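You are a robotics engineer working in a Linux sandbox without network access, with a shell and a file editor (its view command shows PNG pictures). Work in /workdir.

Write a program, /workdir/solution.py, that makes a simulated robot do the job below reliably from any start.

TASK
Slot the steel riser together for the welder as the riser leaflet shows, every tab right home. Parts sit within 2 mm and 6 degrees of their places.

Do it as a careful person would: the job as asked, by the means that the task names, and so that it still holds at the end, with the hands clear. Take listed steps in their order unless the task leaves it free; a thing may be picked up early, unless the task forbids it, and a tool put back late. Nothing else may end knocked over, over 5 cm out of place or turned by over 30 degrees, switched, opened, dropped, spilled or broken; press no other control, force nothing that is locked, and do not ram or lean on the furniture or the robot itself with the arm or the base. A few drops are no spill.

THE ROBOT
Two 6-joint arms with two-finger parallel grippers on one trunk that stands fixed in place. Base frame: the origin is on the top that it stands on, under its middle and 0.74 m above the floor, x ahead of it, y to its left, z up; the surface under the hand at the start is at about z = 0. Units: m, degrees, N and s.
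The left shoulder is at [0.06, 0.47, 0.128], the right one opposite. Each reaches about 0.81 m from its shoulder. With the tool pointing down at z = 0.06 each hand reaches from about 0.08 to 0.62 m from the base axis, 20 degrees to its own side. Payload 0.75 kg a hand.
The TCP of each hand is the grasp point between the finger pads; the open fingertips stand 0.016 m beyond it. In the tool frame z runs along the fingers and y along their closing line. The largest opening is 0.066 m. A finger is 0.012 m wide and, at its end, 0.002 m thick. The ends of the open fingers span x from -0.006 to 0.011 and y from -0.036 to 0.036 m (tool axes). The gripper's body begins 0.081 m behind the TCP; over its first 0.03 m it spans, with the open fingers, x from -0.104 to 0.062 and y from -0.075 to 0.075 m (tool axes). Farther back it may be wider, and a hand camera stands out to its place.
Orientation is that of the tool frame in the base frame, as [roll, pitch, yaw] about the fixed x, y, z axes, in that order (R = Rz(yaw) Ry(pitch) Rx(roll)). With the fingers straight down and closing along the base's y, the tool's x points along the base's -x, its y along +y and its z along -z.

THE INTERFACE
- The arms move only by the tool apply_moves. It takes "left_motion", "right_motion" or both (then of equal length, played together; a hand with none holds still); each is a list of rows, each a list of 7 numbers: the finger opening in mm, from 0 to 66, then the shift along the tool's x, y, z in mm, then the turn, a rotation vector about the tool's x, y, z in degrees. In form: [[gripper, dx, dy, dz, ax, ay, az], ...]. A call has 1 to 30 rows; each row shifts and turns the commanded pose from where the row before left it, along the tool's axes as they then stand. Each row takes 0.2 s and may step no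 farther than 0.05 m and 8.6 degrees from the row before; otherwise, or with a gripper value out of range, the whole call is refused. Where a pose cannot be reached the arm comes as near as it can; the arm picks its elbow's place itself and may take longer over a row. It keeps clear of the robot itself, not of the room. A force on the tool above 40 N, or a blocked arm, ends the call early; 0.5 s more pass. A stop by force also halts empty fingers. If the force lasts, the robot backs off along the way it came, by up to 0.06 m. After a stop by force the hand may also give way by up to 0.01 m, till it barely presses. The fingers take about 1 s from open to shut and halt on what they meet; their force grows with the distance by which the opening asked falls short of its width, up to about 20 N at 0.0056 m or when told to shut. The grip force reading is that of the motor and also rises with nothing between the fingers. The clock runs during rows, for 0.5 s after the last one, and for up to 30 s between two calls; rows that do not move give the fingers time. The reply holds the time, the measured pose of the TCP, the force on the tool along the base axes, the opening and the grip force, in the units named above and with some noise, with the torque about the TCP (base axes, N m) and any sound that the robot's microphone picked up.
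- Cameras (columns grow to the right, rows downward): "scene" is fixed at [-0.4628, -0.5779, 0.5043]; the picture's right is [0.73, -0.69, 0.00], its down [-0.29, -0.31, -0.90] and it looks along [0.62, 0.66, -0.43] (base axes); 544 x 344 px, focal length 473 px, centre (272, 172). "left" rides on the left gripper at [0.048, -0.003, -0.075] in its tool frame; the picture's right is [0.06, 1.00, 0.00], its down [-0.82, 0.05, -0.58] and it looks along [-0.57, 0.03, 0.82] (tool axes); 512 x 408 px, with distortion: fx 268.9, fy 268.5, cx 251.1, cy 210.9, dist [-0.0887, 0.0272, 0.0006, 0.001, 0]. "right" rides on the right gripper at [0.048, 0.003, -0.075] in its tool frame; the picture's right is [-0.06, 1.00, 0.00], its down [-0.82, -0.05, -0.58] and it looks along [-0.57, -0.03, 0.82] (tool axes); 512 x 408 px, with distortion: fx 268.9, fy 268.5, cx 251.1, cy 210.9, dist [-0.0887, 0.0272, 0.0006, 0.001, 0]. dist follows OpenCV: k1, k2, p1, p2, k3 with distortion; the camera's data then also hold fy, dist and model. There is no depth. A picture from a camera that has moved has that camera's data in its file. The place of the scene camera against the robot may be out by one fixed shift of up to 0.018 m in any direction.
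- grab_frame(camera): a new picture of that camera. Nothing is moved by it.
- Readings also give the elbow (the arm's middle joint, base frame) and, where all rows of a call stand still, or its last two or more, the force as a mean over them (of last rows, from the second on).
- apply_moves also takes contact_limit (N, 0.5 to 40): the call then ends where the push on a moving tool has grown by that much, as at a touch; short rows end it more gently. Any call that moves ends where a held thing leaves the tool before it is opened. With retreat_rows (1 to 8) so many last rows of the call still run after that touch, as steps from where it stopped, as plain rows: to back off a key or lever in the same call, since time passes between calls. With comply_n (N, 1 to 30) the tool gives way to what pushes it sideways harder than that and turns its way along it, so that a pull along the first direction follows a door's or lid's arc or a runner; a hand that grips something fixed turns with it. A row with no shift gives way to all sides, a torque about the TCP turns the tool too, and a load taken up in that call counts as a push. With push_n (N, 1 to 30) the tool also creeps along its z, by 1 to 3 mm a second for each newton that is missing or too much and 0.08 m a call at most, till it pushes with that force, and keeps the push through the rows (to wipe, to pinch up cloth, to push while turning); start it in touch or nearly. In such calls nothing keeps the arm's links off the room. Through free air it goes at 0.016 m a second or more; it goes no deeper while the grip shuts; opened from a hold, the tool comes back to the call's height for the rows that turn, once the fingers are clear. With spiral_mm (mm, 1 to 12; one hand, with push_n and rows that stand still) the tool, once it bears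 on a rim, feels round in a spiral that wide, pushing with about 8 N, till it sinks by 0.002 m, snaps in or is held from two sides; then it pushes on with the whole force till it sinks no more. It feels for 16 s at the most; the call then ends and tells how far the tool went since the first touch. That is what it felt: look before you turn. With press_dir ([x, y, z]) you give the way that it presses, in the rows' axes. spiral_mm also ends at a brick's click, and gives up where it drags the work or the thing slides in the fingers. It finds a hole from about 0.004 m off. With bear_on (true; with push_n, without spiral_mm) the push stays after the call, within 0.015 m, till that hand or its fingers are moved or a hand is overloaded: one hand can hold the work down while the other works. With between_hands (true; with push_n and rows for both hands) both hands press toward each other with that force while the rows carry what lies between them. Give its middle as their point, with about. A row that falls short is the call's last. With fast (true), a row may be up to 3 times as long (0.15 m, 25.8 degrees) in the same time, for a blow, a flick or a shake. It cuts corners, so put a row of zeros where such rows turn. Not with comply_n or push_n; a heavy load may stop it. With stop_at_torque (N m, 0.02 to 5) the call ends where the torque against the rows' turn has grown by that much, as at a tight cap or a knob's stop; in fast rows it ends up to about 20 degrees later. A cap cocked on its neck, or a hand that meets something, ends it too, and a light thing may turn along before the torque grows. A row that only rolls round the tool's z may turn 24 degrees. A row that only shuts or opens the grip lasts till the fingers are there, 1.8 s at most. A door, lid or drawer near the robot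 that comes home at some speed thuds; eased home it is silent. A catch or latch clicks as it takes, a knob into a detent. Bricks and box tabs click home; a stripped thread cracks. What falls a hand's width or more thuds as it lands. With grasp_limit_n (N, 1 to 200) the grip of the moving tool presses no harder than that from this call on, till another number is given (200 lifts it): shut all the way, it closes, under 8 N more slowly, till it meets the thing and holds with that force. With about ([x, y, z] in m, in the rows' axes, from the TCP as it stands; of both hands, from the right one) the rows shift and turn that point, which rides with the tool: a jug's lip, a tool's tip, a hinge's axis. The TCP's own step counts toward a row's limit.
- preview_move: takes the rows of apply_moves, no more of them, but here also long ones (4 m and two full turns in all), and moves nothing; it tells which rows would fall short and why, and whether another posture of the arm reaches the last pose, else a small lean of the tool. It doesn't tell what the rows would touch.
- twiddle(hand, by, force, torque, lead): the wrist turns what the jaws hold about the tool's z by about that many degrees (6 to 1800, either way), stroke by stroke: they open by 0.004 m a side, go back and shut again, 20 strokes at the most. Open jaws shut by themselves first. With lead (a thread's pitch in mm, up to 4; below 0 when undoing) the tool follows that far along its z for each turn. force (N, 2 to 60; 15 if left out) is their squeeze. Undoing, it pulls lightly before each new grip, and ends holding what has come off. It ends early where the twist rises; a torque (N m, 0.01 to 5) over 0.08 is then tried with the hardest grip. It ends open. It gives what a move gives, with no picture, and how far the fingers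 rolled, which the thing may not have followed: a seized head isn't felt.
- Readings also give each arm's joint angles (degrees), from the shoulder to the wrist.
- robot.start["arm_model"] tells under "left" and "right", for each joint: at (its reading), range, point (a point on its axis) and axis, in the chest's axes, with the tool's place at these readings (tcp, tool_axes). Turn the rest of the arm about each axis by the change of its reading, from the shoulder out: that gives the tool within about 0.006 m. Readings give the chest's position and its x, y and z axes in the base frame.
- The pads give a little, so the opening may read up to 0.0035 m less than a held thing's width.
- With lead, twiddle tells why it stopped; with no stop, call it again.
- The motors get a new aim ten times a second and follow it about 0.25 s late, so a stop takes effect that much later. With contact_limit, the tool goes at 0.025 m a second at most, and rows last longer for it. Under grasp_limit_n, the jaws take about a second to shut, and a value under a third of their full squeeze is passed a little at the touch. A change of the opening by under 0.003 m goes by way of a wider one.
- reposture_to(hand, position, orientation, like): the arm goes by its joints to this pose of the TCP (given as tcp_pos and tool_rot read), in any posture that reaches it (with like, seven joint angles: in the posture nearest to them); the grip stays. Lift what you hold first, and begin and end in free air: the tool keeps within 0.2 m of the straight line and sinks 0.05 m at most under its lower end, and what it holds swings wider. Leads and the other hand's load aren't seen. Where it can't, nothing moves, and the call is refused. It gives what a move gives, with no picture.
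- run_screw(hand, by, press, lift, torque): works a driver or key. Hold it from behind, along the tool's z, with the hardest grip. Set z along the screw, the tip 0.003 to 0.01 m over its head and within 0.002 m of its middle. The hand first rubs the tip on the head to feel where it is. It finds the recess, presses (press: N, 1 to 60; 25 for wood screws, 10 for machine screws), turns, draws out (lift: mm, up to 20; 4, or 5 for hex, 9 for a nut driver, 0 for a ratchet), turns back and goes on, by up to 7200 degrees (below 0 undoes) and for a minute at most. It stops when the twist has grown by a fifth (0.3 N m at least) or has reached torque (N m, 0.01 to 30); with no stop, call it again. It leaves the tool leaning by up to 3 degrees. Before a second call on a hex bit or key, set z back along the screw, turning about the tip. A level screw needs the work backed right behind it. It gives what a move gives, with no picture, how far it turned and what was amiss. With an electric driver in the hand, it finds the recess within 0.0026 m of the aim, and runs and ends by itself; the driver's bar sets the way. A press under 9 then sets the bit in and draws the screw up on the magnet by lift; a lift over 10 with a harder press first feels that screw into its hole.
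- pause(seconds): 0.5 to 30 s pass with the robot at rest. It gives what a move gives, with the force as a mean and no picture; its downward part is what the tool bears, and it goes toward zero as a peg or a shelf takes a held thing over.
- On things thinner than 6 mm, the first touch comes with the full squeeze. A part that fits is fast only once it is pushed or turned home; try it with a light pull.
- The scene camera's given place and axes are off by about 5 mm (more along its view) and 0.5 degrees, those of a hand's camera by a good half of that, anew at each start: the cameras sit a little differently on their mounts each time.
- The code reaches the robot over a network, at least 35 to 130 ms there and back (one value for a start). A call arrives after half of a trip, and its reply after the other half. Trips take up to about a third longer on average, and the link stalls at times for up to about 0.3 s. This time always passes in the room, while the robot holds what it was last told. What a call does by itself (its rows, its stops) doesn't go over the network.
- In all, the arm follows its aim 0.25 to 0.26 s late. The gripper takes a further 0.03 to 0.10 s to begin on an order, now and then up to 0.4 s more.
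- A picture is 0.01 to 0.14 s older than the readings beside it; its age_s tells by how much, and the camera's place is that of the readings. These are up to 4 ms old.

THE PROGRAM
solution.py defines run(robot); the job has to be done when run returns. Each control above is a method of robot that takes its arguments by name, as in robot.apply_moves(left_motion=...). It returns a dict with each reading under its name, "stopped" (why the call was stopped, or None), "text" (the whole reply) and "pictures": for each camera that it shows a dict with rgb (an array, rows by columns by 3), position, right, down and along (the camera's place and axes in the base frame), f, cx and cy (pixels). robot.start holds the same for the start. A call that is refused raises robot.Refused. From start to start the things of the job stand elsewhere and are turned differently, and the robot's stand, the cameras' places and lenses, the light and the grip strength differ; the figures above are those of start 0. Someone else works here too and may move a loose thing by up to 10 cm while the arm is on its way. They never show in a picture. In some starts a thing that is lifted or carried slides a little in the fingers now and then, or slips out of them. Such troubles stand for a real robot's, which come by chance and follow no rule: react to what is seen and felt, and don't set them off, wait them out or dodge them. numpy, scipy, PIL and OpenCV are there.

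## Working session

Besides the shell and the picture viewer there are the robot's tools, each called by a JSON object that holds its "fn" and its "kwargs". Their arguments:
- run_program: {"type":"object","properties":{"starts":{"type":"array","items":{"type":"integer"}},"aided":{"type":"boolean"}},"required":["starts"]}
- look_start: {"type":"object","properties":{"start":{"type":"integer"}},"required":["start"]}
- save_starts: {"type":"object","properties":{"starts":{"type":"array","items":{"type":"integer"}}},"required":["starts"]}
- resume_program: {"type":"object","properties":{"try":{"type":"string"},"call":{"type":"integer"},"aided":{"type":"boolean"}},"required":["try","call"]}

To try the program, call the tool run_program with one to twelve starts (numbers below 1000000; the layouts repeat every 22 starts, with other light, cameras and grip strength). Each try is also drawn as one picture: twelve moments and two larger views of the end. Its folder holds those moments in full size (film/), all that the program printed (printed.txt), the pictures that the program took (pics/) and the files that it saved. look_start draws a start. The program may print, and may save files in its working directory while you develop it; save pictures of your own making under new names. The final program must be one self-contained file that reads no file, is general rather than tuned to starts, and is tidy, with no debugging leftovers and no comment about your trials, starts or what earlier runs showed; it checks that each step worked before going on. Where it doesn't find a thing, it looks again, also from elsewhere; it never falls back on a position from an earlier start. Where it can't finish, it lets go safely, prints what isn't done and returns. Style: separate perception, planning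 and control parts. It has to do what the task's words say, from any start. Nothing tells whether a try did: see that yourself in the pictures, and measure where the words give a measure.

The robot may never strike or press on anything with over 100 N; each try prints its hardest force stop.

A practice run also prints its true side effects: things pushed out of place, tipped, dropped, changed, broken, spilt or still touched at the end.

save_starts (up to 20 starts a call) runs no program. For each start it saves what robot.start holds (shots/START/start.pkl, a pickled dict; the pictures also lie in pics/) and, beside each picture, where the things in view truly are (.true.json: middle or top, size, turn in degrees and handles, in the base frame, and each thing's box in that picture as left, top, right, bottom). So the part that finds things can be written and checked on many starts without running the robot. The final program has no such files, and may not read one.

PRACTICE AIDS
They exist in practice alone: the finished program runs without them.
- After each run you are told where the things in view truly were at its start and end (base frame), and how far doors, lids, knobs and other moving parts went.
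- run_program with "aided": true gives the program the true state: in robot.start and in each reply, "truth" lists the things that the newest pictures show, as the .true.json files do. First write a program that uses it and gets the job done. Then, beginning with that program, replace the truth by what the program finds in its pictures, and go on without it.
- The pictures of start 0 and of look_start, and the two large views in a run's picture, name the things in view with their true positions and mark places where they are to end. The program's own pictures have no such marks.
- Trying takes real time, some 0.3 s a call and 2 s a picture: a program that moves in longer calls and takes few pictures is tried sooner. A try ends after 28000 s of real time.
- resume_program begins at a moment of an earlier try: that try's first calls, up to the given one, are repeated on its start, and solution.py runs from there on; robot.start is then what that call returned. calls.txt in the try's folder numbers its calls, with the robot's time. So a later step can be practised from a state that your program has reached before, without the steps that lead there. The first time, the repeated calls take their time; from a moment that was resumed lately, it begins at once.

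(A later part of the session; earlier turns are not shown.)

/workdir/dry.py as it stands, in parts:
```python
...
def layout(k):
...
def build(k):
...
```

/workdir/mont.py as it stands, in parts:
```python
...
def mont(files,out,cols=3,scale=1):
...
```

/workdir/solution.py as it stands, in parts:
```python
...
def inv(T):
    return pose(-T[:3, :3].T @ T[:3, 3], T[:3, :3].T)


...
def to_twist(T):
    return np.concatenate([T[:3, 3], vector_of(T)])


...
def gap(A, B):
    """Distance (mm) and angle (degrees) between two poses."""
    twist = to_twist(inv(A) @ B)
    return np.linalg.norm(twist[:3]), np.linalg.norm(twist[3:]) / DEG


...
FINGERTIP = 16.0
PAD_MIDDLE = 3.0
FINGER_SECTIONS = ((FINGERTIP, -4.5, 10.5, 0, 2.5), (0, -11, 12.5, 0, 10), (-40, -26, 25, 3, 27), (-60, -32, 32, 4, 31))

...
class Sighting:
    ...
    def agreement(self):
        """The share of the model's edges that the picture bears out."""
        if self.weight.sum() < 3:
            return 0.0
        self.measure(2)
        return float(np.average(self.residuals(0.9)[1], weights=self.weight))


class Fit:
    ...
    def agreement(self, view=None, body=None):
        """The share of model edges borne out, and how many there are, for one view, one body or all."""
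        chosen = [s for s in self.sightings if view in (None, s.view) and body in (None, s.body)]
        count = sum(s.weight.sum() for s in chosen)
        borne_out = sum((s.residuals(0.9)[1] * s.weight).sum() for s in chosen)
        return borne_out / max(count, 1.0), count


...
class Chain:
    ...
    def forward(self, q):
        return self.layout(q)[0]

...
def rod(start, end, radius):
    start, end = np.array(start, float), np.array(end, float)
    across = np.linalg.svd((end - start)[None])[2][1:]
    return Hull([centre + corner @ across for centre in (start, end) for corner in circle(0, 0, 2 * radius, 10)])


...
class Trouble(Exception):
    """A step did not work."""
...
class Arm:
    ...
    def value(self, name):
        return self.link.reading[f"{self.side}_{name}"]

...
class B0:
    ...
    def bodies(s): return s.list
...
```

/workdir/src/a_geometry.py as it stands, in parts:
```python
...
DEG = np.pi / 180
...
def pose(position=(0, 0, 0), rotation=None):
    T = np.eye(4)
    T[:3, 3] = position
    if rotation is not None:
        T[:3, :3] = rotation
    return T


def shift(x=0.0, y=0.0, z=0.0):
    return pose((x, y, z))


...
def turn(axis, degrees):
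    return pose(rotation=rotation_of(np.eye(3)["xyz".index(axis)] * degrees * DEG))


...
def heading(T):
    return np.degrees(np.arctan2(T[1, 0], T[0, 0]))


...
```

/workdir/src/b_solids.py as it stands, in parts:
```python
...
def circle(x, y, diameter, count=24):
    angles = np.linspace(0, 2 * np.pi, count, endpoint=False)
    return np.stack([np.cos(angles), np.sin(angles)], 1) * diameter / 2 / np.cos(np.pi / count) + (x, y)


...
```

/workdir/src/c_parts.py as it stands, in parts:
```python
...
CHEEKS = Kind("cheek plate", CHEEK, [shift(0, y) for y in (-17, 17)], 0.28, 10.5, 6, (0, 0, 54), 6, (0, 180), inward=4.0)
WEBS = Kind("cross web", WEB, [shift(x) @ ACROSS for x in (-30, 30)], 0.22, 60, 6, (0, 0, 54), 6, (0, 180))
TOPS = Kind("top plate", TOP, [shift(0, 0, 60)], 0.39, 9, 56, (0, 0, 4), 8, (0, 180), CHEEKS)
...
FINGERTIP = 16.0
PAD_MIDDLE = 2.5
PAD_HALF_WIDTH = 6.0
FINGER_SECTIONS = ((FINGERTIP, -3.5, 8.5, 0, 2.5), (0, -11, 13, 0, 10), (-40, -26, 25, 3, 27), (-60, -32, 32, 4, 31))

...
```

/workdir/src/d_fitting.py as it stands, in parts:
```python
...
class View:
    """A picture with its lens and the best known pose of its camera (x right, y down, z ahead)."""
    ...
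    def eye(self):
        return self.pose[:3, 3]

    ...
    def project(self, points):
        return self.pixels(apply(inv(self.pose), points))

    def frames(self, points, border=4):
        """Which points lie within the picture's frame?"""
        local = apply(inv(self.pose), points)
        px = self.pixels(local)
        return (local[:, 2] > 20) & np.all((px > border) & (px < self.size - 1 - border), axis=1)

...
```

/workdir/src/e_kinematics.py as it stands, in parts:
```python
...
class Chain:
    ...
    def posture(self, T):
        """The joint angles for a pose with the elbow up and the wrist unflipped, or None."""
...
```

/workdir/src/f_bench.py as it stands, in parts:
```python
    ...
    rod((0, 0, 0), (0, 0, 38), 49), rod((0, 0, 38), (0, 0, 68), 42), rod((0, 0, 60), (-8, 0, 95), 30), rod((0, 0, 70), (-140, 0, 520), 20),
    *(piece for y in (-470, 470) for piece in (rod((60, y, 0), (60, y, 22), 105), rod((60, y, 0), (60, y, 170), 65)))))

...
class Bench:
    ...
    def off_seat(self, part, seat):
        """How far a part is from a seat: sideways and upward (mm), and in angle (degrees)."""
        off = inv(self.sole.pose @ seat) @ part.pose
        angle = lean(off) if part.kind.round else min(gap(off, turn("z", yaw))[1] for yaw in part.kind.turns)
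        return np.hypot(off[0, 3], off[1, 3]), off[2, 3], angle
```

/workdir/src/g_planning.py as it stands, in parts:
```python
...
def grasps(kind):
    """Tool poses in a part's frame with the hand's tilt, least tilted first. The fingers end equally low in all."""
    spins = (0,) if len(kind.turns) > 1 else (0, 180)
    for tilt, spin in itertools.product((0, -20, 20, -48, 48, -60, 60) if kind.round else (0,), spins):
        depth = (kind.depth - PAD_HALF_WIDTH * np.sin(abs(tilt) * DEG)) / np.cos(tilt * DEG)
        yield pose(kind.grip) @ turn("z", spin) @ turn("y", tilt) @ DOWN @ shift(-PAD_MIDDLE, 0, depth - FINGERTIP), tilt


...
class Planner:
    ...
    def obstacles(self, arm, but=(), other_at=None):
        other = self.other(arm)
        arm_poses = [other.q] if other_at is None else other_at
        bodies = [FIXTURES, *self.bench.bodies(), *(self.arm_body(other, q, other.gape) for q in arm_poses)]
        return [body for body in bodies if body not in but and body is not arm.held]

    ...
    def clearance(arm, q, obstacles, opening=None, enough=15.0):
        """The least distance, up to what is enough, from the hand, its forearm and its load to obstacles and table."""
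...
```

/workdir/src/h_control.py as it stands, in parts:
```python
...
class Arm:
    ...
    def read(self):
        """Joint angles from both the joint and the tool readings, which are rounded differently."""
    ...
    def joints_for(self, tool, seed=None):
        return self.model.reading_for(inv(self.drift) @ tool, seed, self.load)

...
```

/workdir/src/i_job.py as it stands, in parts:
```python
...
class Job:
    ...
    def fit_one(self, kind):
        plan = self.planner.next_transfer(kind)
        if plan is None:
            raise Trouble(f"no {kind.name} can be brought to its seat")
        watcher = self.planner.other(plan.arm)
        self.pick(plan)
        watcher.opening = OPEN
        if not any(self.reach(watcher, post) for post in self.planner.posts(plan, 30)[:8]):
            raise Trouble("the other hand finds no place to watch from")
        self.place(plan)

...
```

View /workdir/v/a.png

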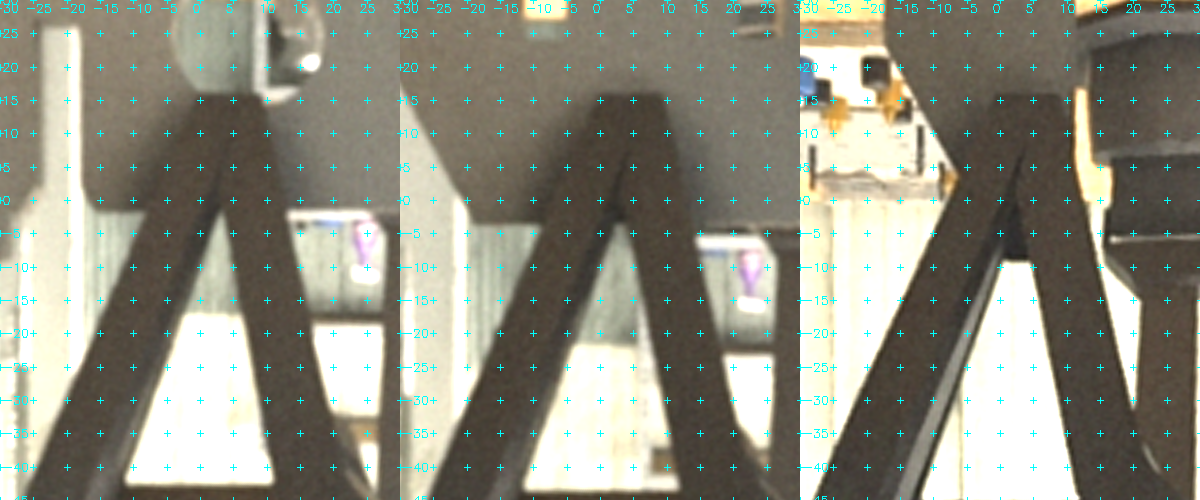

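```bash
cd /workdir && python3 - <<'E'
p='src/c_parts.py'; s=open(p).read()
s=s.replace('PAD_MIDDLE = 2.5\n','PAD_MIDDLE = 3.0\n').replace('((FINGERTIP, -3.5, 8.5, 0, 2.5), (0, -11, 13, 0, 10), (-40, -26, 25, 3, 27)','((FINGERTIP, -2.5, 9, 0, 2.5), (0, -9.2, 12.8, 0, 10), (-40, -26, 25, 3, 27)')
s=s.replace("0.22, 60, 6, (0, 0, 54), 6,","0.22, 60, 6, (-1.3, 0, 55), 6,")
open(p,'w').write(s)
E
(python3 dry.py 0 1 2 3 4 5 6 7 8 9 10 > v/r1.txt 2>&1 & python3 dry.py 11 12 13 14 15 16 17 18 19 20 21 > v/r2.txt 2>&1; wait); cat v/r1.txt v/r2.txt | sed 's/ can be brought to its seat//g; s/\[\([0-9]*\):[^]]*\]/[\1]/g'
```

```text
0: bushR75/0$8[6] bushR90/20$16[9] gussR0/0$5[5] gussR0/0$7[8] platL-90/0$11[5] platL-90/0$19[6] webL0/0$12[5] webL0/0$12[7] platR90/0$7[10] bossR75/0$9[9] piloR90/0$12[13] cpu 22 sim 344
1: bushR75/0$9[5] bushR75/20$16[5] gussR0/0$5[4] gussR0/0$7[9] platL-90/0$9[5] platL-90/0$10[5] webL0/0$12[5] webL0/0$12[7] platR90/0$7[9] bossR75/0$9[8] piloL-90/0$9[6] cpu 21 sim 344
2: bushL-75/0$9[3] bushR0/20$15[9] gussR0/0$5[5] gussR0/0$7[10] platL-90/0$10[5] platL-90/0$17[5] webL0/0$12[5] webL0/0$12[7] platR90/0$7[9] bossR90/0$9[9] piloR90/0$12[11] cpu 21 sim 336
3: bushL-75/0$9[3] bushR90/0$15[5] gussR0/0$5[4] gussR0/0$7[8] platL-90/0$9[6] platL-90/0$10[5] webL0/0$12[6] webL0/0$12[8] platR90/0$7[9] bossL-75/0$9[7] piloR75/0$12[9] cpu 25 sim 336
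4: bushL-75/0$8[3] bushR75/0$9[5] gussR0/0$5[4] gussR0/0$7[8] platL-90/0$10[5] platL-90/0$15[6] webL0/0$12[5] webL0/0$12[7] platR90/0$7[9] bossR75/0$9[8] piloL-75/0$9[6] cpu 19 sim 340
5: bushR90/0$9[5] bushR75/20$16[8] gussR0/0$5[4] gussR0/0$7[10] platL-90/0$10[5] platL-90/0$11[6] webL0/0$12[5] webL0/0$12[7] platR90/0$7[9] bossR90/0$9[9] piloR75/0$12[11] cpu 26 sim 337
6: bushR75/0$8[4] bushR90/0$12[3] gussR0/0$3[1] gussR0/0$5[4] platL-90/0$11[6] platL-90/0$11[5] webL0/0$12[6] webL0/0$14[8] platR90/0$5[6] bossR90/0$7[7] piloR75/0$10[7] cpu 23 sim 350
7: bushR75/0$8[5] bushR90/20$16[8] gussR0/0$5[3] gussR0/0$7[7] platL-90/0$9[5] platL-90/0$10[4] webL0/0$12[4] webL0/0$12[7] platR90/0$7[7] bossR90/48$24[39] piloR-60/20$18[28] cpu 23 sim 348
8: bushR75/0$8[5] bushR90/20$18[7] gussR0/0$5[4] gussR0/0$7[9] platL-90/0$10[5] platL-90/0$11[4] webL0/0$12[4] webL0/0$12[7] platR90/0$7[9] bossL-75/0$9[5] piloR90/0$12[10] cpu 27 sim 348
9: bushR90/0$14[6] bushR75/20$16[9] gussR0/0$5[5] gussR0/0$7[8] platL-90/0$11[5] platL-90/0$13[4] webL0/0$12[7] webL0/0$12[5] platR90/0$7[9] bossR90/20$12[21] piloR75/0$12[12] cpu 28 sim 340
10: bushR75/0$11[5] bushL-75/0$12[3] gussR0/0$5[9] gussR0/0$7[12] !no cheek plate!  !no cheek plate!  !no cross web!  !no cross web!  platR90/0$7[8] bossR90/0$9[8] piloR90/0$12[12] cpu 25 sim 212
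11: bushR75/0$8[5] bushR90/20$16[8] gussR0/0$5[5] gussR0/0$7[8] platL-90/0$9[6] platL-90/0$9[5] webL0/0$12[6] webL0/0$12[8] platR90/0$7[8] bossR-45/48$31[44] piloR90/0$13[12] cpu 24 sim 356
12: bushR75/0$8[5] bushR90/0$12[6] !no gusset!  !no gusset!  platL-90/0$11[6] platL-90/0$11[5] webL0/0$12[5] webL0/0$14[7] !no top plate!  bossR90/0$9[8] piloR90/0$10[9] cpu 23 sim 238
13: bushR75/0$8[5] bushR90/20$16[9] gussR0/0$5[4] gussR0/0$7[7] platL-90/0$11[6] platL-90/0$16[7] webL0/0$12[6] webL0/0$12[8] platR90/0$7[9] bossR75/0$9[8] piloL-75/0$10[7] cpu 26 sim 335
14: bushR75/0$8[6] bushL-75/0$11[4] gussR0/0$5[4] gussR0/0$7[9] platL-90/0$10[5] platL-90/0$10[6] webL0/0$12[6] webL0/0$12[8] platR90/0$7[9] bossR75/0$9[8] piloR75/0$12[11] cpu 31 sim 340
15: bushL-75/0$8[3] bushR75/0$10[6] gussR0/0$5[4] gussR0/0$7[8] platL-90/0$9[6] platL-90/0$10[5] webL0/0$12[5] webL0/0$12[7] platR90/0$7[9] bossR90/0$9[9] piloL-75/0$11[7] cpu 25 sim 342
16: bushR90/0$9[6] bushL-75/0$12[3] gussR0/0$5[4] gussR0/0$7[9] platL-90/0$10[6] !no cheek plate!  webL0/0$12[5] webL0/0$12[7] platR90/0$7[9] bossR75/0$9[9] piloR75/0$12[10] cpu 23 sim 303
17: bushR90/0$10[4] bushR90/20$16[7] gussR0/0$5[3] gussR0/0$7[7] platL-90/0$9[5] platL-90/0$10[4] webL0/0$12[5] webL0/0$12[7] platR90/0$7[8] bossR75/0$9[7] piloR75/0$12[9] cpu 20 sim 333
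18: bushL-75/0$8[3] bushR0/20$15[9] gussR0/0$5[5] gussR0/0$7[8] platL-90/0$9[6] platL-90/0$10[5] webL0/0$12[5] webL0/0$12[7] platR90/0$7[10] bossR90/0$9[11] piloR75/0$13[12] cpu 29 sim 329
19: bushR75/0$8[5] bushR-60/20$20[18] gussR0/0$5[5] gussR0/0$7[8] platL-90/0$9[6] platL-90/0$9[5] webL0/0$12[5] webL0/0$12[7] platR90/0$7[8] bossR90/0$9[8] piloL-75/0$11[6] cpu 25 sim 339
20: bushR75/0$8[6] bushR75/20$16[9] gussR0/0$5[6] gussR0/0$7[8] platL-90/0$10[5] platL-90/0$11[5] webL0/0$12[5] webL0/0$12[7] platR90/0$7[11] bossR75/0$9[10] piloR90/48$26[49] cpu 22 sim 362
21: bushR90/0$9[5] bushL-45/20$15[6] gussR0/0$5[3] gussR0/0$7[8] platL-90/0$10[6] !no cheek plate!  webL0/0$12[8] webL0/0$12[5] platR90/0$7[8] bossR90/0$9[8] piloR75/0$12[9] cpu 26 sim 302
```

```bash
cd /workdir && cat > m23.py <<'E'
from dry import *
for k in (10,12): print(k,sorted(t['name'] for t in layout(k) if 'rack' in t['name']))
for k in (16,21,0,2):
  job=build(k); pl=job.planner; b=job.bench
  part=[p for p in job.bench.parts if p.kind is CHEEKS][0]; print(k,part.pose[:3,3],heading(part.pose))
  arm=job.arms[0]; ob=pl.obstacles(arm,[part],[])
  for g,tilt in grasps(CHEEKS):
    for yaw in (0,180):
      for dz in (0,45,65):
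        tool=shift(0,0,dz)@part.pose@turn('z',yaw)@g
        q=arm.joints_for(tool); qq=arm.chain.posture(tool)
        print(yaw,dz,None if qq is None else (qq/DEG).round(),q is not None and [(x.name,round(pl.clearance(arm,q,[x],24),1)) for x in ob if pl.clearance(arm,q,[x],24)<10][:4])
E
python3 m23.py | sed 's/np.float64//g'
```

```text
10 ['bush rack']
12 ['plate rack']
16 [128.99 355.74  16.  ] 4.999999999999996
0 0 [ 58. -38. 152.   0.  66.  63.] [('robot', (-9.0))]
0 45 [ 58. -42. 145.   0.  77.  63.] []
0 65 [ 58. -43. 141.   0.  82.  63.] []
180 0 [  60.  -39.  152.   -0.   67. -115.] [('robot', (-9.0))]
180 45 [  60.  -43.  145.   -0.   78. -115.] []
180 65 [  60.  -44.  142.   -0.   82. -115.] []
21 [ 90.27 339.42  16.  ] 21.000000000000004
0 0 [ 76. -39. 152.   0.  67.  97.] [('robot', (-6.5))]
0 45 [ 76. -43. 145.   0.  78.  97.] []
0 65 [ 76. -44. 141.   0.  82.  97.] []
180 0 [ 78. -39. 152.  -0.  66. -81.] [('robot', (-7.6))]
180 45 [ 78. -42. 145.  -0.  78. -81.] []
180 65 [ 78. -43. 141.  -0.  82. -81.] []
0 [106.4  335.84  16.  ] 20.000000000000004
0 0 [ 70. -37. 151.   0.  65.  90.] [('robot', (1.9))]
0 45 [ 70. -41. 144.   0.  77.  90.] []
0 65 [ 70. -42. 141.   0.  81.  90.] []
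180 0 [ 72. -37. 151.  -0.  65. -88.] [('robot', (1.3))]
180 45 [ 72. -41. 144.  -0.  77. -88.] []
180 65 [ 72. -42. 141.  -0.  81. -88.] []
2 [161.31 357.95  16.  ] 13.999999999999995
0 0 [ 47. -34. 150.   0.  64.  61.] [('robot', (2.9))]
0 45 [ 47. -38. 143.   0.  75.  61.] []
0 65 [ 47. -39. 139.   0.  80.  61.] []
180 0 [  49.  -35.  150.   -0.   65. -117.] [('robot', (0.3))]
180 45 [  49.  -39.  143.   -0.   76. -117.] []
180 65 [  49.  -40.  140.   -0.   80. -117.] []
```

```bash
cd /workdir && cat > m24.py <<'E'
from m19 import *
ims=[]
for i,v in enumerate(V):
    for y in (470,-470):
        if v.frames(np.array([[60,y,120.]]),10)[0] and np.sign(y)!=(1 if rp.pics[i]['side']=='left' else -1) and len(ims)<3:
            im=(255*(v.rgb[...,::-1]/255)**0.55).astype(np.uint8).copy(); im=cv2.resize(im,None,fx=3,fy=3,interpolation=cv2.INTER_CUBIC)
            for z,r in ((0,105),(22,65),(100,65),(170,65)):
                c=np.c_[circle(60,y,2*r,32),np.full(32,z)]; cv2.polylines(im,[np.round(v.project(c)*3+1).astype(np.int32)],True,(0,0,255))
            p=(v.project(np.array([[60,y,90.]]))[0]*3).astype(int); print(i,v.eye.round())
            ims.append(cv2.rotate(im[max(p[1]-220,0):p[1]+220,max(p[0]-220,0):p[0]+220],cv2.ROTATE_180))
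v=View(rp.start['pictures']['scene']); im=cv2.resize((255*(v.rgb[...,::-1]/255)**0.55).astype(np.uint8),None,fx=2,fy=2,interpolation=cv2.INTER_CUBIC)
for y in (470,-470):
  for z,r in ((0,105),(22,65),(100,65),(170,65)):
    c=np.c_[circle(60,y,2*r,32),np.full(32,z)]; cv2.polylines(im,[np.round(v.project(c)*2+1).astype(np.int32)],True,(0,0,255))
cv2.imwrite('v/b.png',im)
mont(ims,'v/a.png',3,1)
E
python3 m24.py 9
```

```text
2 [119. 216. 160.]
10 [ 131. -121.  148.]
```

View /workdir/v/b.png

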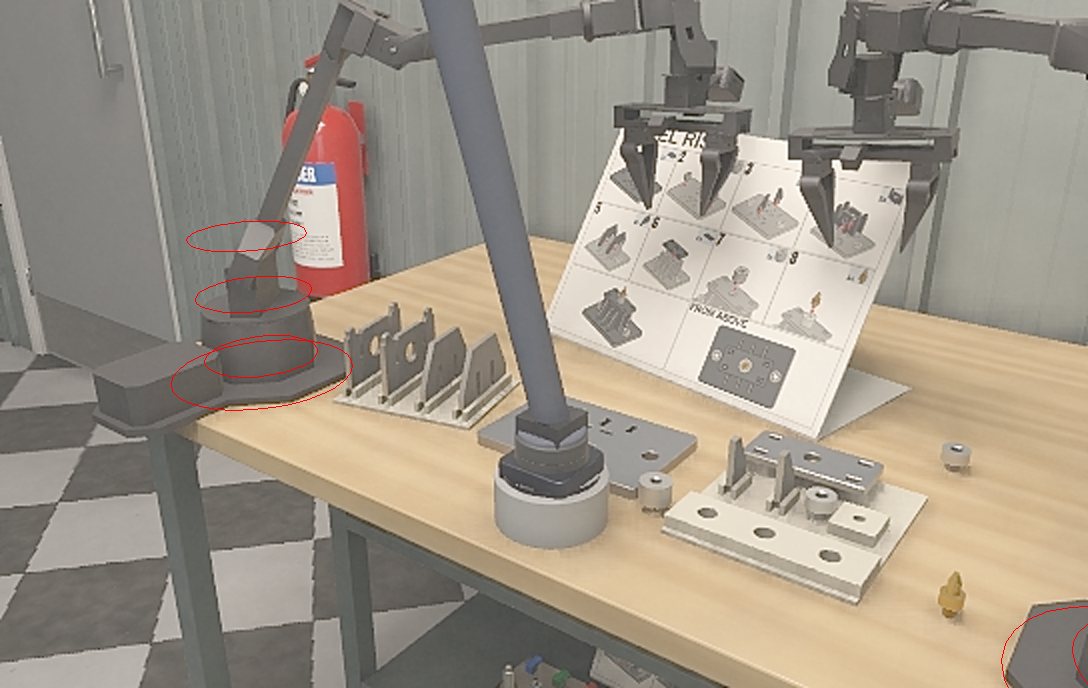

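```bash
cd /workdir && python3 - <<'E'
p='src/f_bench.py'; s=open(p).read()
s=s.replace('''    *(piece for y in (-470, 470) for piece in (rod((60, y, 0), (60, y, 22), 105), rod((60, y, 0), (60, y, 170), 65)))))''','''    *(rod((60, y, 0), (60, y, height), radius) for y in (-470, 470) for height, radius in ((20, 105), (85, 65), (160, 40)))))''')
open(p,'w').write(s)
p='src/g_planning.py'; s=open(p).read()
s=s.replace("(0, -20, 20, -48, 48, -60, 60) if kind.round else (0,)","(0, -20, 20) + (-48, 48, -60, 60) * kind.round")
open(p,'w').write(s)
E
python3 dry.py 16 21 | sed 's/\[\([0-9]*\):[^]]*\]/[\1]/g'; df -h /workdir | tail -1; ls runs/012_start1 runs/012_start1/pics | head -24; cat runs/012_start1/pics/*002*.json | head -c 1200; head -8 runs/012_start1/calls.txt
```

```text
16: bushR90/0$9[6] bushL-75/0$12[3] gussR0/0$5[4] gussR0/0$7[9] platL-90/0$10[6] platL-90/0$11[5] webL0/0$12[5] webL0/0$12[7] platR90/0$7[9] bossR75/0$9[9] piloR75/0$12[10] cpu 32 sim 339
21: bushR90/0$9[5] bushL-45/20$15[6] gussR0/0$5[3] gussR0/0$7[8] platL-90/0$10[6] platL-90/0$10[5] webL0/0$12[8] webL0/0$12[5] platR90/0$7[8] bossR90/0$9[8] piloR75/0$12[9] cpu 30 sim 332
/dev/vda        252G  2.0G   80G   3% /
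runs/012_start1:
calls.txt
ex.txt
film
film.png
log.pkl
pics
printed.txt
solution.py

runs/012_start1/pics:
000_left.json
000_left.png
000_right.json
000_right.png
000_scene.json
000_scene.png
007_left.json
007_left.png
010_left.json
010_left.png
012_left.json
012_left.png
014_left.json
1 1.3 s apply_moves
2 4.3 s apply_moves
3 5.5 s apply_moves
4 8.5 s apply_moves
5 9.9 s apply_moves
6 9.9 s grab_frame
7 11.1 s apply_moves
8 11.2 s grab_framecat: 'runs/012_start1/pics/*002*.json': No such file or directory
```

```bash
cd /workdir && cat > exlib4.py <<'E'


import pickle,time,traceback,sys
np.set_printoptions(precision=1,suppress=True,linewidth=200)
LOG=[];MOVES=[];LOOKS=[];OUT=open('ex.txt','w');T0=time.time();CUR={}
def P(*a): print(*a,file=OUT,flush=True)
def tw(T):
    t=to_twist(T); return '('+' '.join(f'{v:.1f}' for v in t[:3])+' | '+' '.join(f'{v:.1f}' for v in t[3:]/DEG)+')'
def now(): return f"[{CUR['job'].link.reading['time']:.0f}s #{CUR.get('calls',0)}]"
class Spy:
    def __init__(s,robot): s.robot=robot; s.start=robot.start
    def __getattr__(s,name):
        f=getattr(s.robot,name)
        def call(**k):
            r=f(**k); CUR['calls']=CUR.get('calls',0)+1; CUR['reply']=r
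            if r.get('stopped') or 'out of reach' in r.get('text',''): P('STOP',now(),name,r['text'][:260].replace('\n',' '))
            if 'sound' in r.get('text','').lower(): P('SOUND',now(),[l for l in r['text'].split('\n') if 'sound' in l.lower()])
            return r
        return call
def wrap_method(cls,name):
    def deco(f):
        old=getattr(cls,name); setattr(cls,name,lambda *a,**k:f(old,*a,**k))
    return deco
@wrap_method(Arm,'picture')
def _(old,self):
    v=old(self); r=CUR['reply']; v.index=len(LOG)
    LOG.append(dict(tag=CUR.get('tag',''),side=self.side,pic=r['pictures'][self.side],pose=v.pose.copy(),tools={a.side:a.tool for a in self.link.arms},widths={a.side:a.width for a in self.link.arms},
       seat=self.model.seat,q={a.side:a.q for a in self.link.arms},truth=r.get('truth'),time=self.link.reading['time'],late=gap(View(r['pictures'][self.side]).pose,self.chain.forward(self.q)@self.model.mount)))
    return v
@wrap_method(Arm,'send')
def _(old,self,aims,**o):
    a0,q0=self.aim.copy(),self.q.copy()
    try: return old(self,aims,**o)
    finally: MOVES.append(dict(side=self.side,a0=a0,q0=q0,aims=np.array(aims),q=self.q.copy(),load=self.load,t=self.link.reading['time'],f=self.value('ft_force'),w=self.width,tag=CUR.get('tag',''),by=sys._getframe(2).f_code.co_name,goal=CUR.pop('goal',None),tool=self.tool,call=CUR.get('calls')))
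@wrap_method(Arm,'nudge')
def _(old,self,tool,*a,**k):
    CUR['goal']=self.joints_for(tool,self.q); old(self,tool,*a,**k); e=self.tool[:3,3]-tool[:3,3]
    CUR.setdefault('trace',[]).append(f"{e[0]:.1f},{e[1]:.1f},{e[2]:.1f}/{gap(self.tool,tool)[1]:.1f}")
@wrap_method(Arm,'creep')
def _(old,self,*a,**k):
    CUR['trace']=[]
    try: return old(self,*a,**k)
    finally: P('    creep',' '.join(CUR['trace']))
@wrap_method(Arm,'press')
def _(old,self,*a,**k):
    n=len(MOVES); s=self.tool; f0=np.array(self.value('ft_force'))
    try: return old(self,*a,**k)
    finally: P('    press',np.round(a,1),' '.join(f"{(m['tool']-s)[0,3]:.1f},{(m['tool']-s)[1,3]:.1f},{(m['tool']-s)[2,3]:.1f}f{m['f'][2]-f0[2]:.0f}" for m in MOVES[n:]))
@wrap_method(Arm,'take')
def _(old,self,part,grasp):
    try: old(self,part,grasp)
    finally: P('  take',now(),f'width {self.width:.1f}',self.held and tw(self.grip@grasp))
def state(b): return [(x.name,x.pose.copy(),getattr(getattr(x,'base',None),'name',None),getattr(x,'seat',None)) for x in b.bodies()]
@wrap_method(Bench,'examine')
def _(old,self,views,base,loose=None,pads=None,*a,**k):
    B=self.bodies(); rec=dict(views=[v.index for v in views],poses=[v.pose.copy() for v in views],state=state(self),base=B.index(base),loose=loose and B.index(loose),pads=pads,tag=CUR.get('tag',''))
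    plan=CUR.get('plan'); part=loose or (plan and plan.part) or base; p0=part.pose.copy(); t=time.process_time()
    fit=old(self,views,base,loose,pads,*a,**k); rec['after']=state(self); rec['poses_after']=[v.pose.copy() for v in views]; LOOKS.append(rec)
    s=' '.join('%.2f/%.0f,%.2f/%.0f cam %.1f'%(*fit.agreement(v,base),*fit.agreement(v,part),gap(v.pose,p)[0]) for v,p in zip(views,rec['poses']))
    if pads is not None: s+=' slip '+tw(inv(pads)@inv(inv(rec['poses'][0])@p0)@inv(views[0].pose)@part.pose@pads)
    s+=' seat '+tw(inv(self.sole.pose@plan.seat@turn('z',plan.turn))@part.pose) if loose is not None and plan else ' moved '+tw(inv(p0)@part.pose)
    P(f'  look {len(LOOKS)-1} {now()}',s,f'cpu {time.process_time()-t:.1f}'); return fit
@wrap_method(Job,'pick')
def _(old,self,plan):
    CUR['plan']=plan; CUR['tag']='pick '+plan.part.name; P('PICK',now(),plan.part.name,plan.arm.side,plan.part.pose[:3,3],'seat',plan.seat[:3,3],f'price {plan.price:.0f}')
    return old(self,plan)
@wrap_method(Job,'place')
def _(old,self,plan,*a,**k):
    CUR['plan']=plan; CUR['tag']='place '+plan.part.name; P('PLACE',now()); r=old(self,plan,*a,**k); P('HOME',now(),plan.part.name,np.array(self.bench.off_seat(plan.part,plan.seat))); return r
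@wrap_method(Job,'survey')
def _(old,self):
    CUR['tag']='survey'; old(self); P('SURVEY',now(),[(b.name[-6:],b.pose[:3,3].round().tolist()) for b in self.bench.bodies()])
    CUR['errors']=[a.model.errors.copy() for a in self.arms]
_init=Trouble.__init__
def _noisy(self,*a):
    _init(self,*a); P('TROUBLE',now(),*a)
Trouble.__init__=_noisy
def run(robot):
    CUR['job']=job=Job(Spy(robot))
    try: job.run()
    except Exception: P(traceback.format_exc()); print('CRASH',traceback.format_exc()[-300:])
    finally:
        P('END',now(),f'real {time.time()-T0:.0f}')
        pickle.dump(dict(pics=LOG,moves=MOVES,looks=LOOKS,start=dict(robot.start),errors=CUR.get('errors')),open('log.pkl','wb'))
E
cat src/*.py exlib4.py > solution.py && python3 -c "import solution" && rm -f ex.txt
```

```text
(no output)
```

{"fn": "run_program", "kwargs": {"starts": [1,4,7], "aided": true}}

```text
start 1: the program ran to its end; ended at 196 s after 175 calls; force stops 0; side effects: riser foot0 is still touched; picture: runs/013_start1/film.png
truly, at the start (base frame, m): cheek plate middle [0.141, 0.346, 0.045], turned -23.0 degrees; cross web middle [0.105, 0.262, 0.04], turned -23.0 degrees; tabbed gusset middle [0.125, -0.109, 0.034], turned -3.0 degrees; short bush middle [0.352, -0.298, 0.011], turned -31.0 degrees; cheek plate middle [0.123, 0.304, 0.045], turned -23.0 degrees; cross web middle [0.086, 0.22, 0.04], turned -23.0 degrees; tabbed gusset middle [0.122, -0.155, 0.034], turned -3.0 degrees; slotted top plate middle [0.186, -0.158, 0.021], turned -93.0 degrees; tall boss middle [-0.023, -0.172, 0.014], turned 29.0 degrees; brass pilot middle [0.253, 0.117, 0.02], turned -179.0 degrees; red guide post middle [0.436, -0.438, 0.043], turned -90.0 degrees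; red guide post middle [0.436, -0.546, 0.043], turned -90.0 degrees; blue heel post middle [0.382, -0.492, 0.027], turned -90.0 degrees; blue heel post middle [0.328, -0.438, 0.027], turned -90.0 degrees; black rest button middle [0.328, -0.492, 0.023], turned -90.0 degrees; blue heel post middle [0.382, -0.546, 0.027], turned -90.0 degrees
truly, at the end (base frame, m): cheek plate middle [0.141, 0.346, 0.045], turned -23.0 degrees; cross web middle [0.105, 0.262, 0.04], turned -23.0 degrees; tabbed gusset middle [0.125, -0.109, 0.034], turned -3.0 degrees; short bush middle [0.13, 0.125, 0.022], turned 18.0 degrees; cheek plate middle [0.123, 0.304, 0.045], turned -23.0 degrees; cross web middle [0.086, 0.22, 0.04], turned -23.0 degrees; tabbed gusset middle [0.122, -0.155, 0.034], turned -3.0 degrees; short bush middle [0.13, -0.024, 0.013], turned 156.0 degrees; slotted top plate middle [0.186, -0.158, 0.021], turned -93.0 degrees; tall boss middle [-0.023, -0.172, 0.014], turned 29.0 degrees; brass pilot middle [0.253, 0.117, 0.02], turned -179.0 degrees; slotted sole plate middle [0.13, 0.05, 0.006], turned -90.0 degrees; plate rack middle [0.114, 0.283, 0.008], turned -113.0 degrees; riser leaflet middle [0.381, 0.091, 0.133], turned -90.0 degrees; bush rack middle [0.12, -0.17, 0.009], turned -93.0 degrees
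CRASH lf.bench.off_seat(plan.part,plan.seat))); return r
                                                                              ~~~^^^^^^^^^^^^^^^^^^
  File "solution.py", line 1713, in place
    raise Trouble(f"the {part.name} does not go home")
<run_path>.Trouble: the short bush does not go home

start 4: the program ran to its end; ended at 494 s after 518 calls; force stops 1, the hardest at 40 N; side effects: none; picture: runs/013_start4/film.png
truly, at the start (base frame, m): cheek plate middle [0.139, 0.34, 0.045], turned 12.0 degrees; cross web middle [0.159, 0.25, 0.04], turned 12.0 degrees; tabbed gusset middle [0.102, -0.111, 0.034], turned 1.0 degrees; short bush middle [0.018, 0.219, 0.011], turned -52.0 degrees; cheek plate middle [0.149, 0.295, 0.045], turned 12.0 degrees; cross web middle [0.168, 0.205, 0.04], turned 12.0 degrees; tabbed gusset middle [0.103, -0.157, 0.034], turned 1.0 degrees; short bush middle [-0.001, -0.294, 0.011], turned 72.0 degrees; slotted top plate middle [0.167, -0.157, 0.021], turned -89.0 degrees; tall boss middle [0.241, -0.186, 0.014], turned -67.0 degrees; brass pilot middle [0.236, 0.028, 0.02], turned 152.0 degrees; riser leaflet middle [0.386, 0.018, 0.133], turned -92.0 degrees; plate rack middle [0.154, 0.272, 0.008], turned -78.0 degrees; slotted sole plate middle [0.13, 0.05, 0.006], turned -90.0 degrees; bush rack middle [0.101, -0.173, 0.009], turned -89.0 degrees; blue heel post middle [0.328, -0.438, 0.027], turned -90.0 degrees
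truly, at the end (base frame, m): cheek plate middle [0.113, 0.05, 0.041], turned -90.0 degrees; cross web middle [0.13, 0.02, 0.036], turned 0.0 degrees; tabbed gusset middle [0.094, 0.05, 0.03], turned -180.0 degrees; short bush middle [0.13, 0.124, 0.013], turned -40.0 degrees; cheek plate middle [0.147, 0.05, 0.041], turned -90.0 degrees; cross web middle [0.13, 0.08, 0.036], turned 0.0 degrees; tabbed gusset middle [0.166, 0.05, 0.03], turned 0.0 degrees; short bush middle [0.13, -0.024, 0.013], turned 38.0 degrees; slotted top plate middle [0.167, -0.158, 0.021], turned -89.0 degrees; tall boss middle [0.241, -0.186, 0.014], turned -67.0 degrees; brass pilot middle [0.236, 0.028, 0.02], turned 152.0 degrees; slotted sole plate middle [0.13, 0.05, 0.006], turned -90.0 degrees; bush rack middle [0.101, -0.175, 0.009], turned -89.0 degrees; riser leaflet middle [0.386, 0.018, 0.133], turned -92.0 degrees; plate rack middle [0.153, 0.274, 0.008], turned -78.0 degrees; black rest button middle [0.274, -0.438, 0.023], turned -90.0 degrees
CRASH elf.side} arm was stopped ({reply['stopped'] or 'out of reach'})")
<run_path>.Trouble: the right arm was stopped (stopped in row 1 (right hand): the force on the tool passed its limit at 40 N (the readings are from after the stop) (hand on the other arm); the commanded pose is now the measured one)

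start 7: the program ran to its end; ended at 318 s after 311 calls; force stops 0; side effects: none; picture: runs/013_start7/film.png
truly, at the start (base frame, m): cheek plate middle [0.171, 0.334, 0.045], turned -8.0 degrees; cross web middle [0.158, 0.243, 0.04], turned -8.0 degrees; tabbed gusset middle [0.132, -0.113, 0.034], turned 0.0 degrees; short bush middle [-0.015, -0.3, 0.011], turned -6.0 degrees; cheek plate middle [0.165, 0.288, 0.045], turned -8.0 degrees; cross web middle [0.152, 0.197, 0.04], turned -8.0 degrees; tabbed gusset middle [0.132, -0.159, 0.034], turned 0.0 degrees; short bush middle [-0.018, -0.17, 0.011], turned -158.0 degrees; slotted top plate middle [0.196, -0.159, 0.021], turned -90.0 degrees; tall boss middle [0.169, -0.296, 0.015], turned 180.0 degrees; brass pilot middle [0.075, -0.342, 0.02], turned 153.0 degrees; riser leaflet middle [0.362, 0.073, 0.133], turned -93.0 degrees; slotted sole plate middle [0.13, 0.05, 0.006], turned -90.0 degrees; plate rack middle [0.161, 0.266, 0.008], turned -98.0 degrees; bush rack middle [0.13, -0.175, 0.009], turned -90.0 degrees; black rest button middle [0.274, -0.438, 0.023], turned -90.0 degrees
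truly, at the end (base frame, m): cheek plate middle [0.171, 0.334, 0.045], turned -8.0 degrees; cross web middle [0.158, 0.243, 0.04], turned -8.0 degrees; tabbed gusset middle [0.094, 0.05, 0.03], turned -180.0 degrees; short bush middle [0.13, -0.024, 0.013], turned -34.0 degrees; cheek plate middle [0.165, 0.288, 0.045], turned -8.0 degrees; cross web middle [0.152, 0.197, 0.04], turned -8.0 degrees; tabbed gusset middle [0.166, 0.05, 0.03], turned 0.0 degrees; short bush middle [0.13, 0.124, 0.013], turned -170.0 degrees; slotted top plate middle [0.196, -0.16, 0.021], turned -90.0 degrees; tall boss middle [0.169, -0.296, 0.015], turned 180.0 degrees; brass pilot middle [0.075, -0.342, 0.02], turned 153.0 degrees; slotted sole plate middle [0.13, 0.05, 0.006], turned -90.0 degrees; plate rack middle [0.161, 0.266, 0.008], turned -98.0 degrees; bush rack middle [0.13, -0.176, 0.009], turned -90.0 degrees; riser leaflet middle [0.362, 0.073, 0.133], turned -93.0 degrees
CRASH me,np.array(self.bench.off_seat(plan.part,plan.seat))); return r
                                                                              ~~~^^^^^^^^^^^^^^^^^^
  File "solution.py", line 1721, in place
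    raise Trouble(f"the {part.name} is not home")
<run_path>.Trouble: the gusset is not home
```

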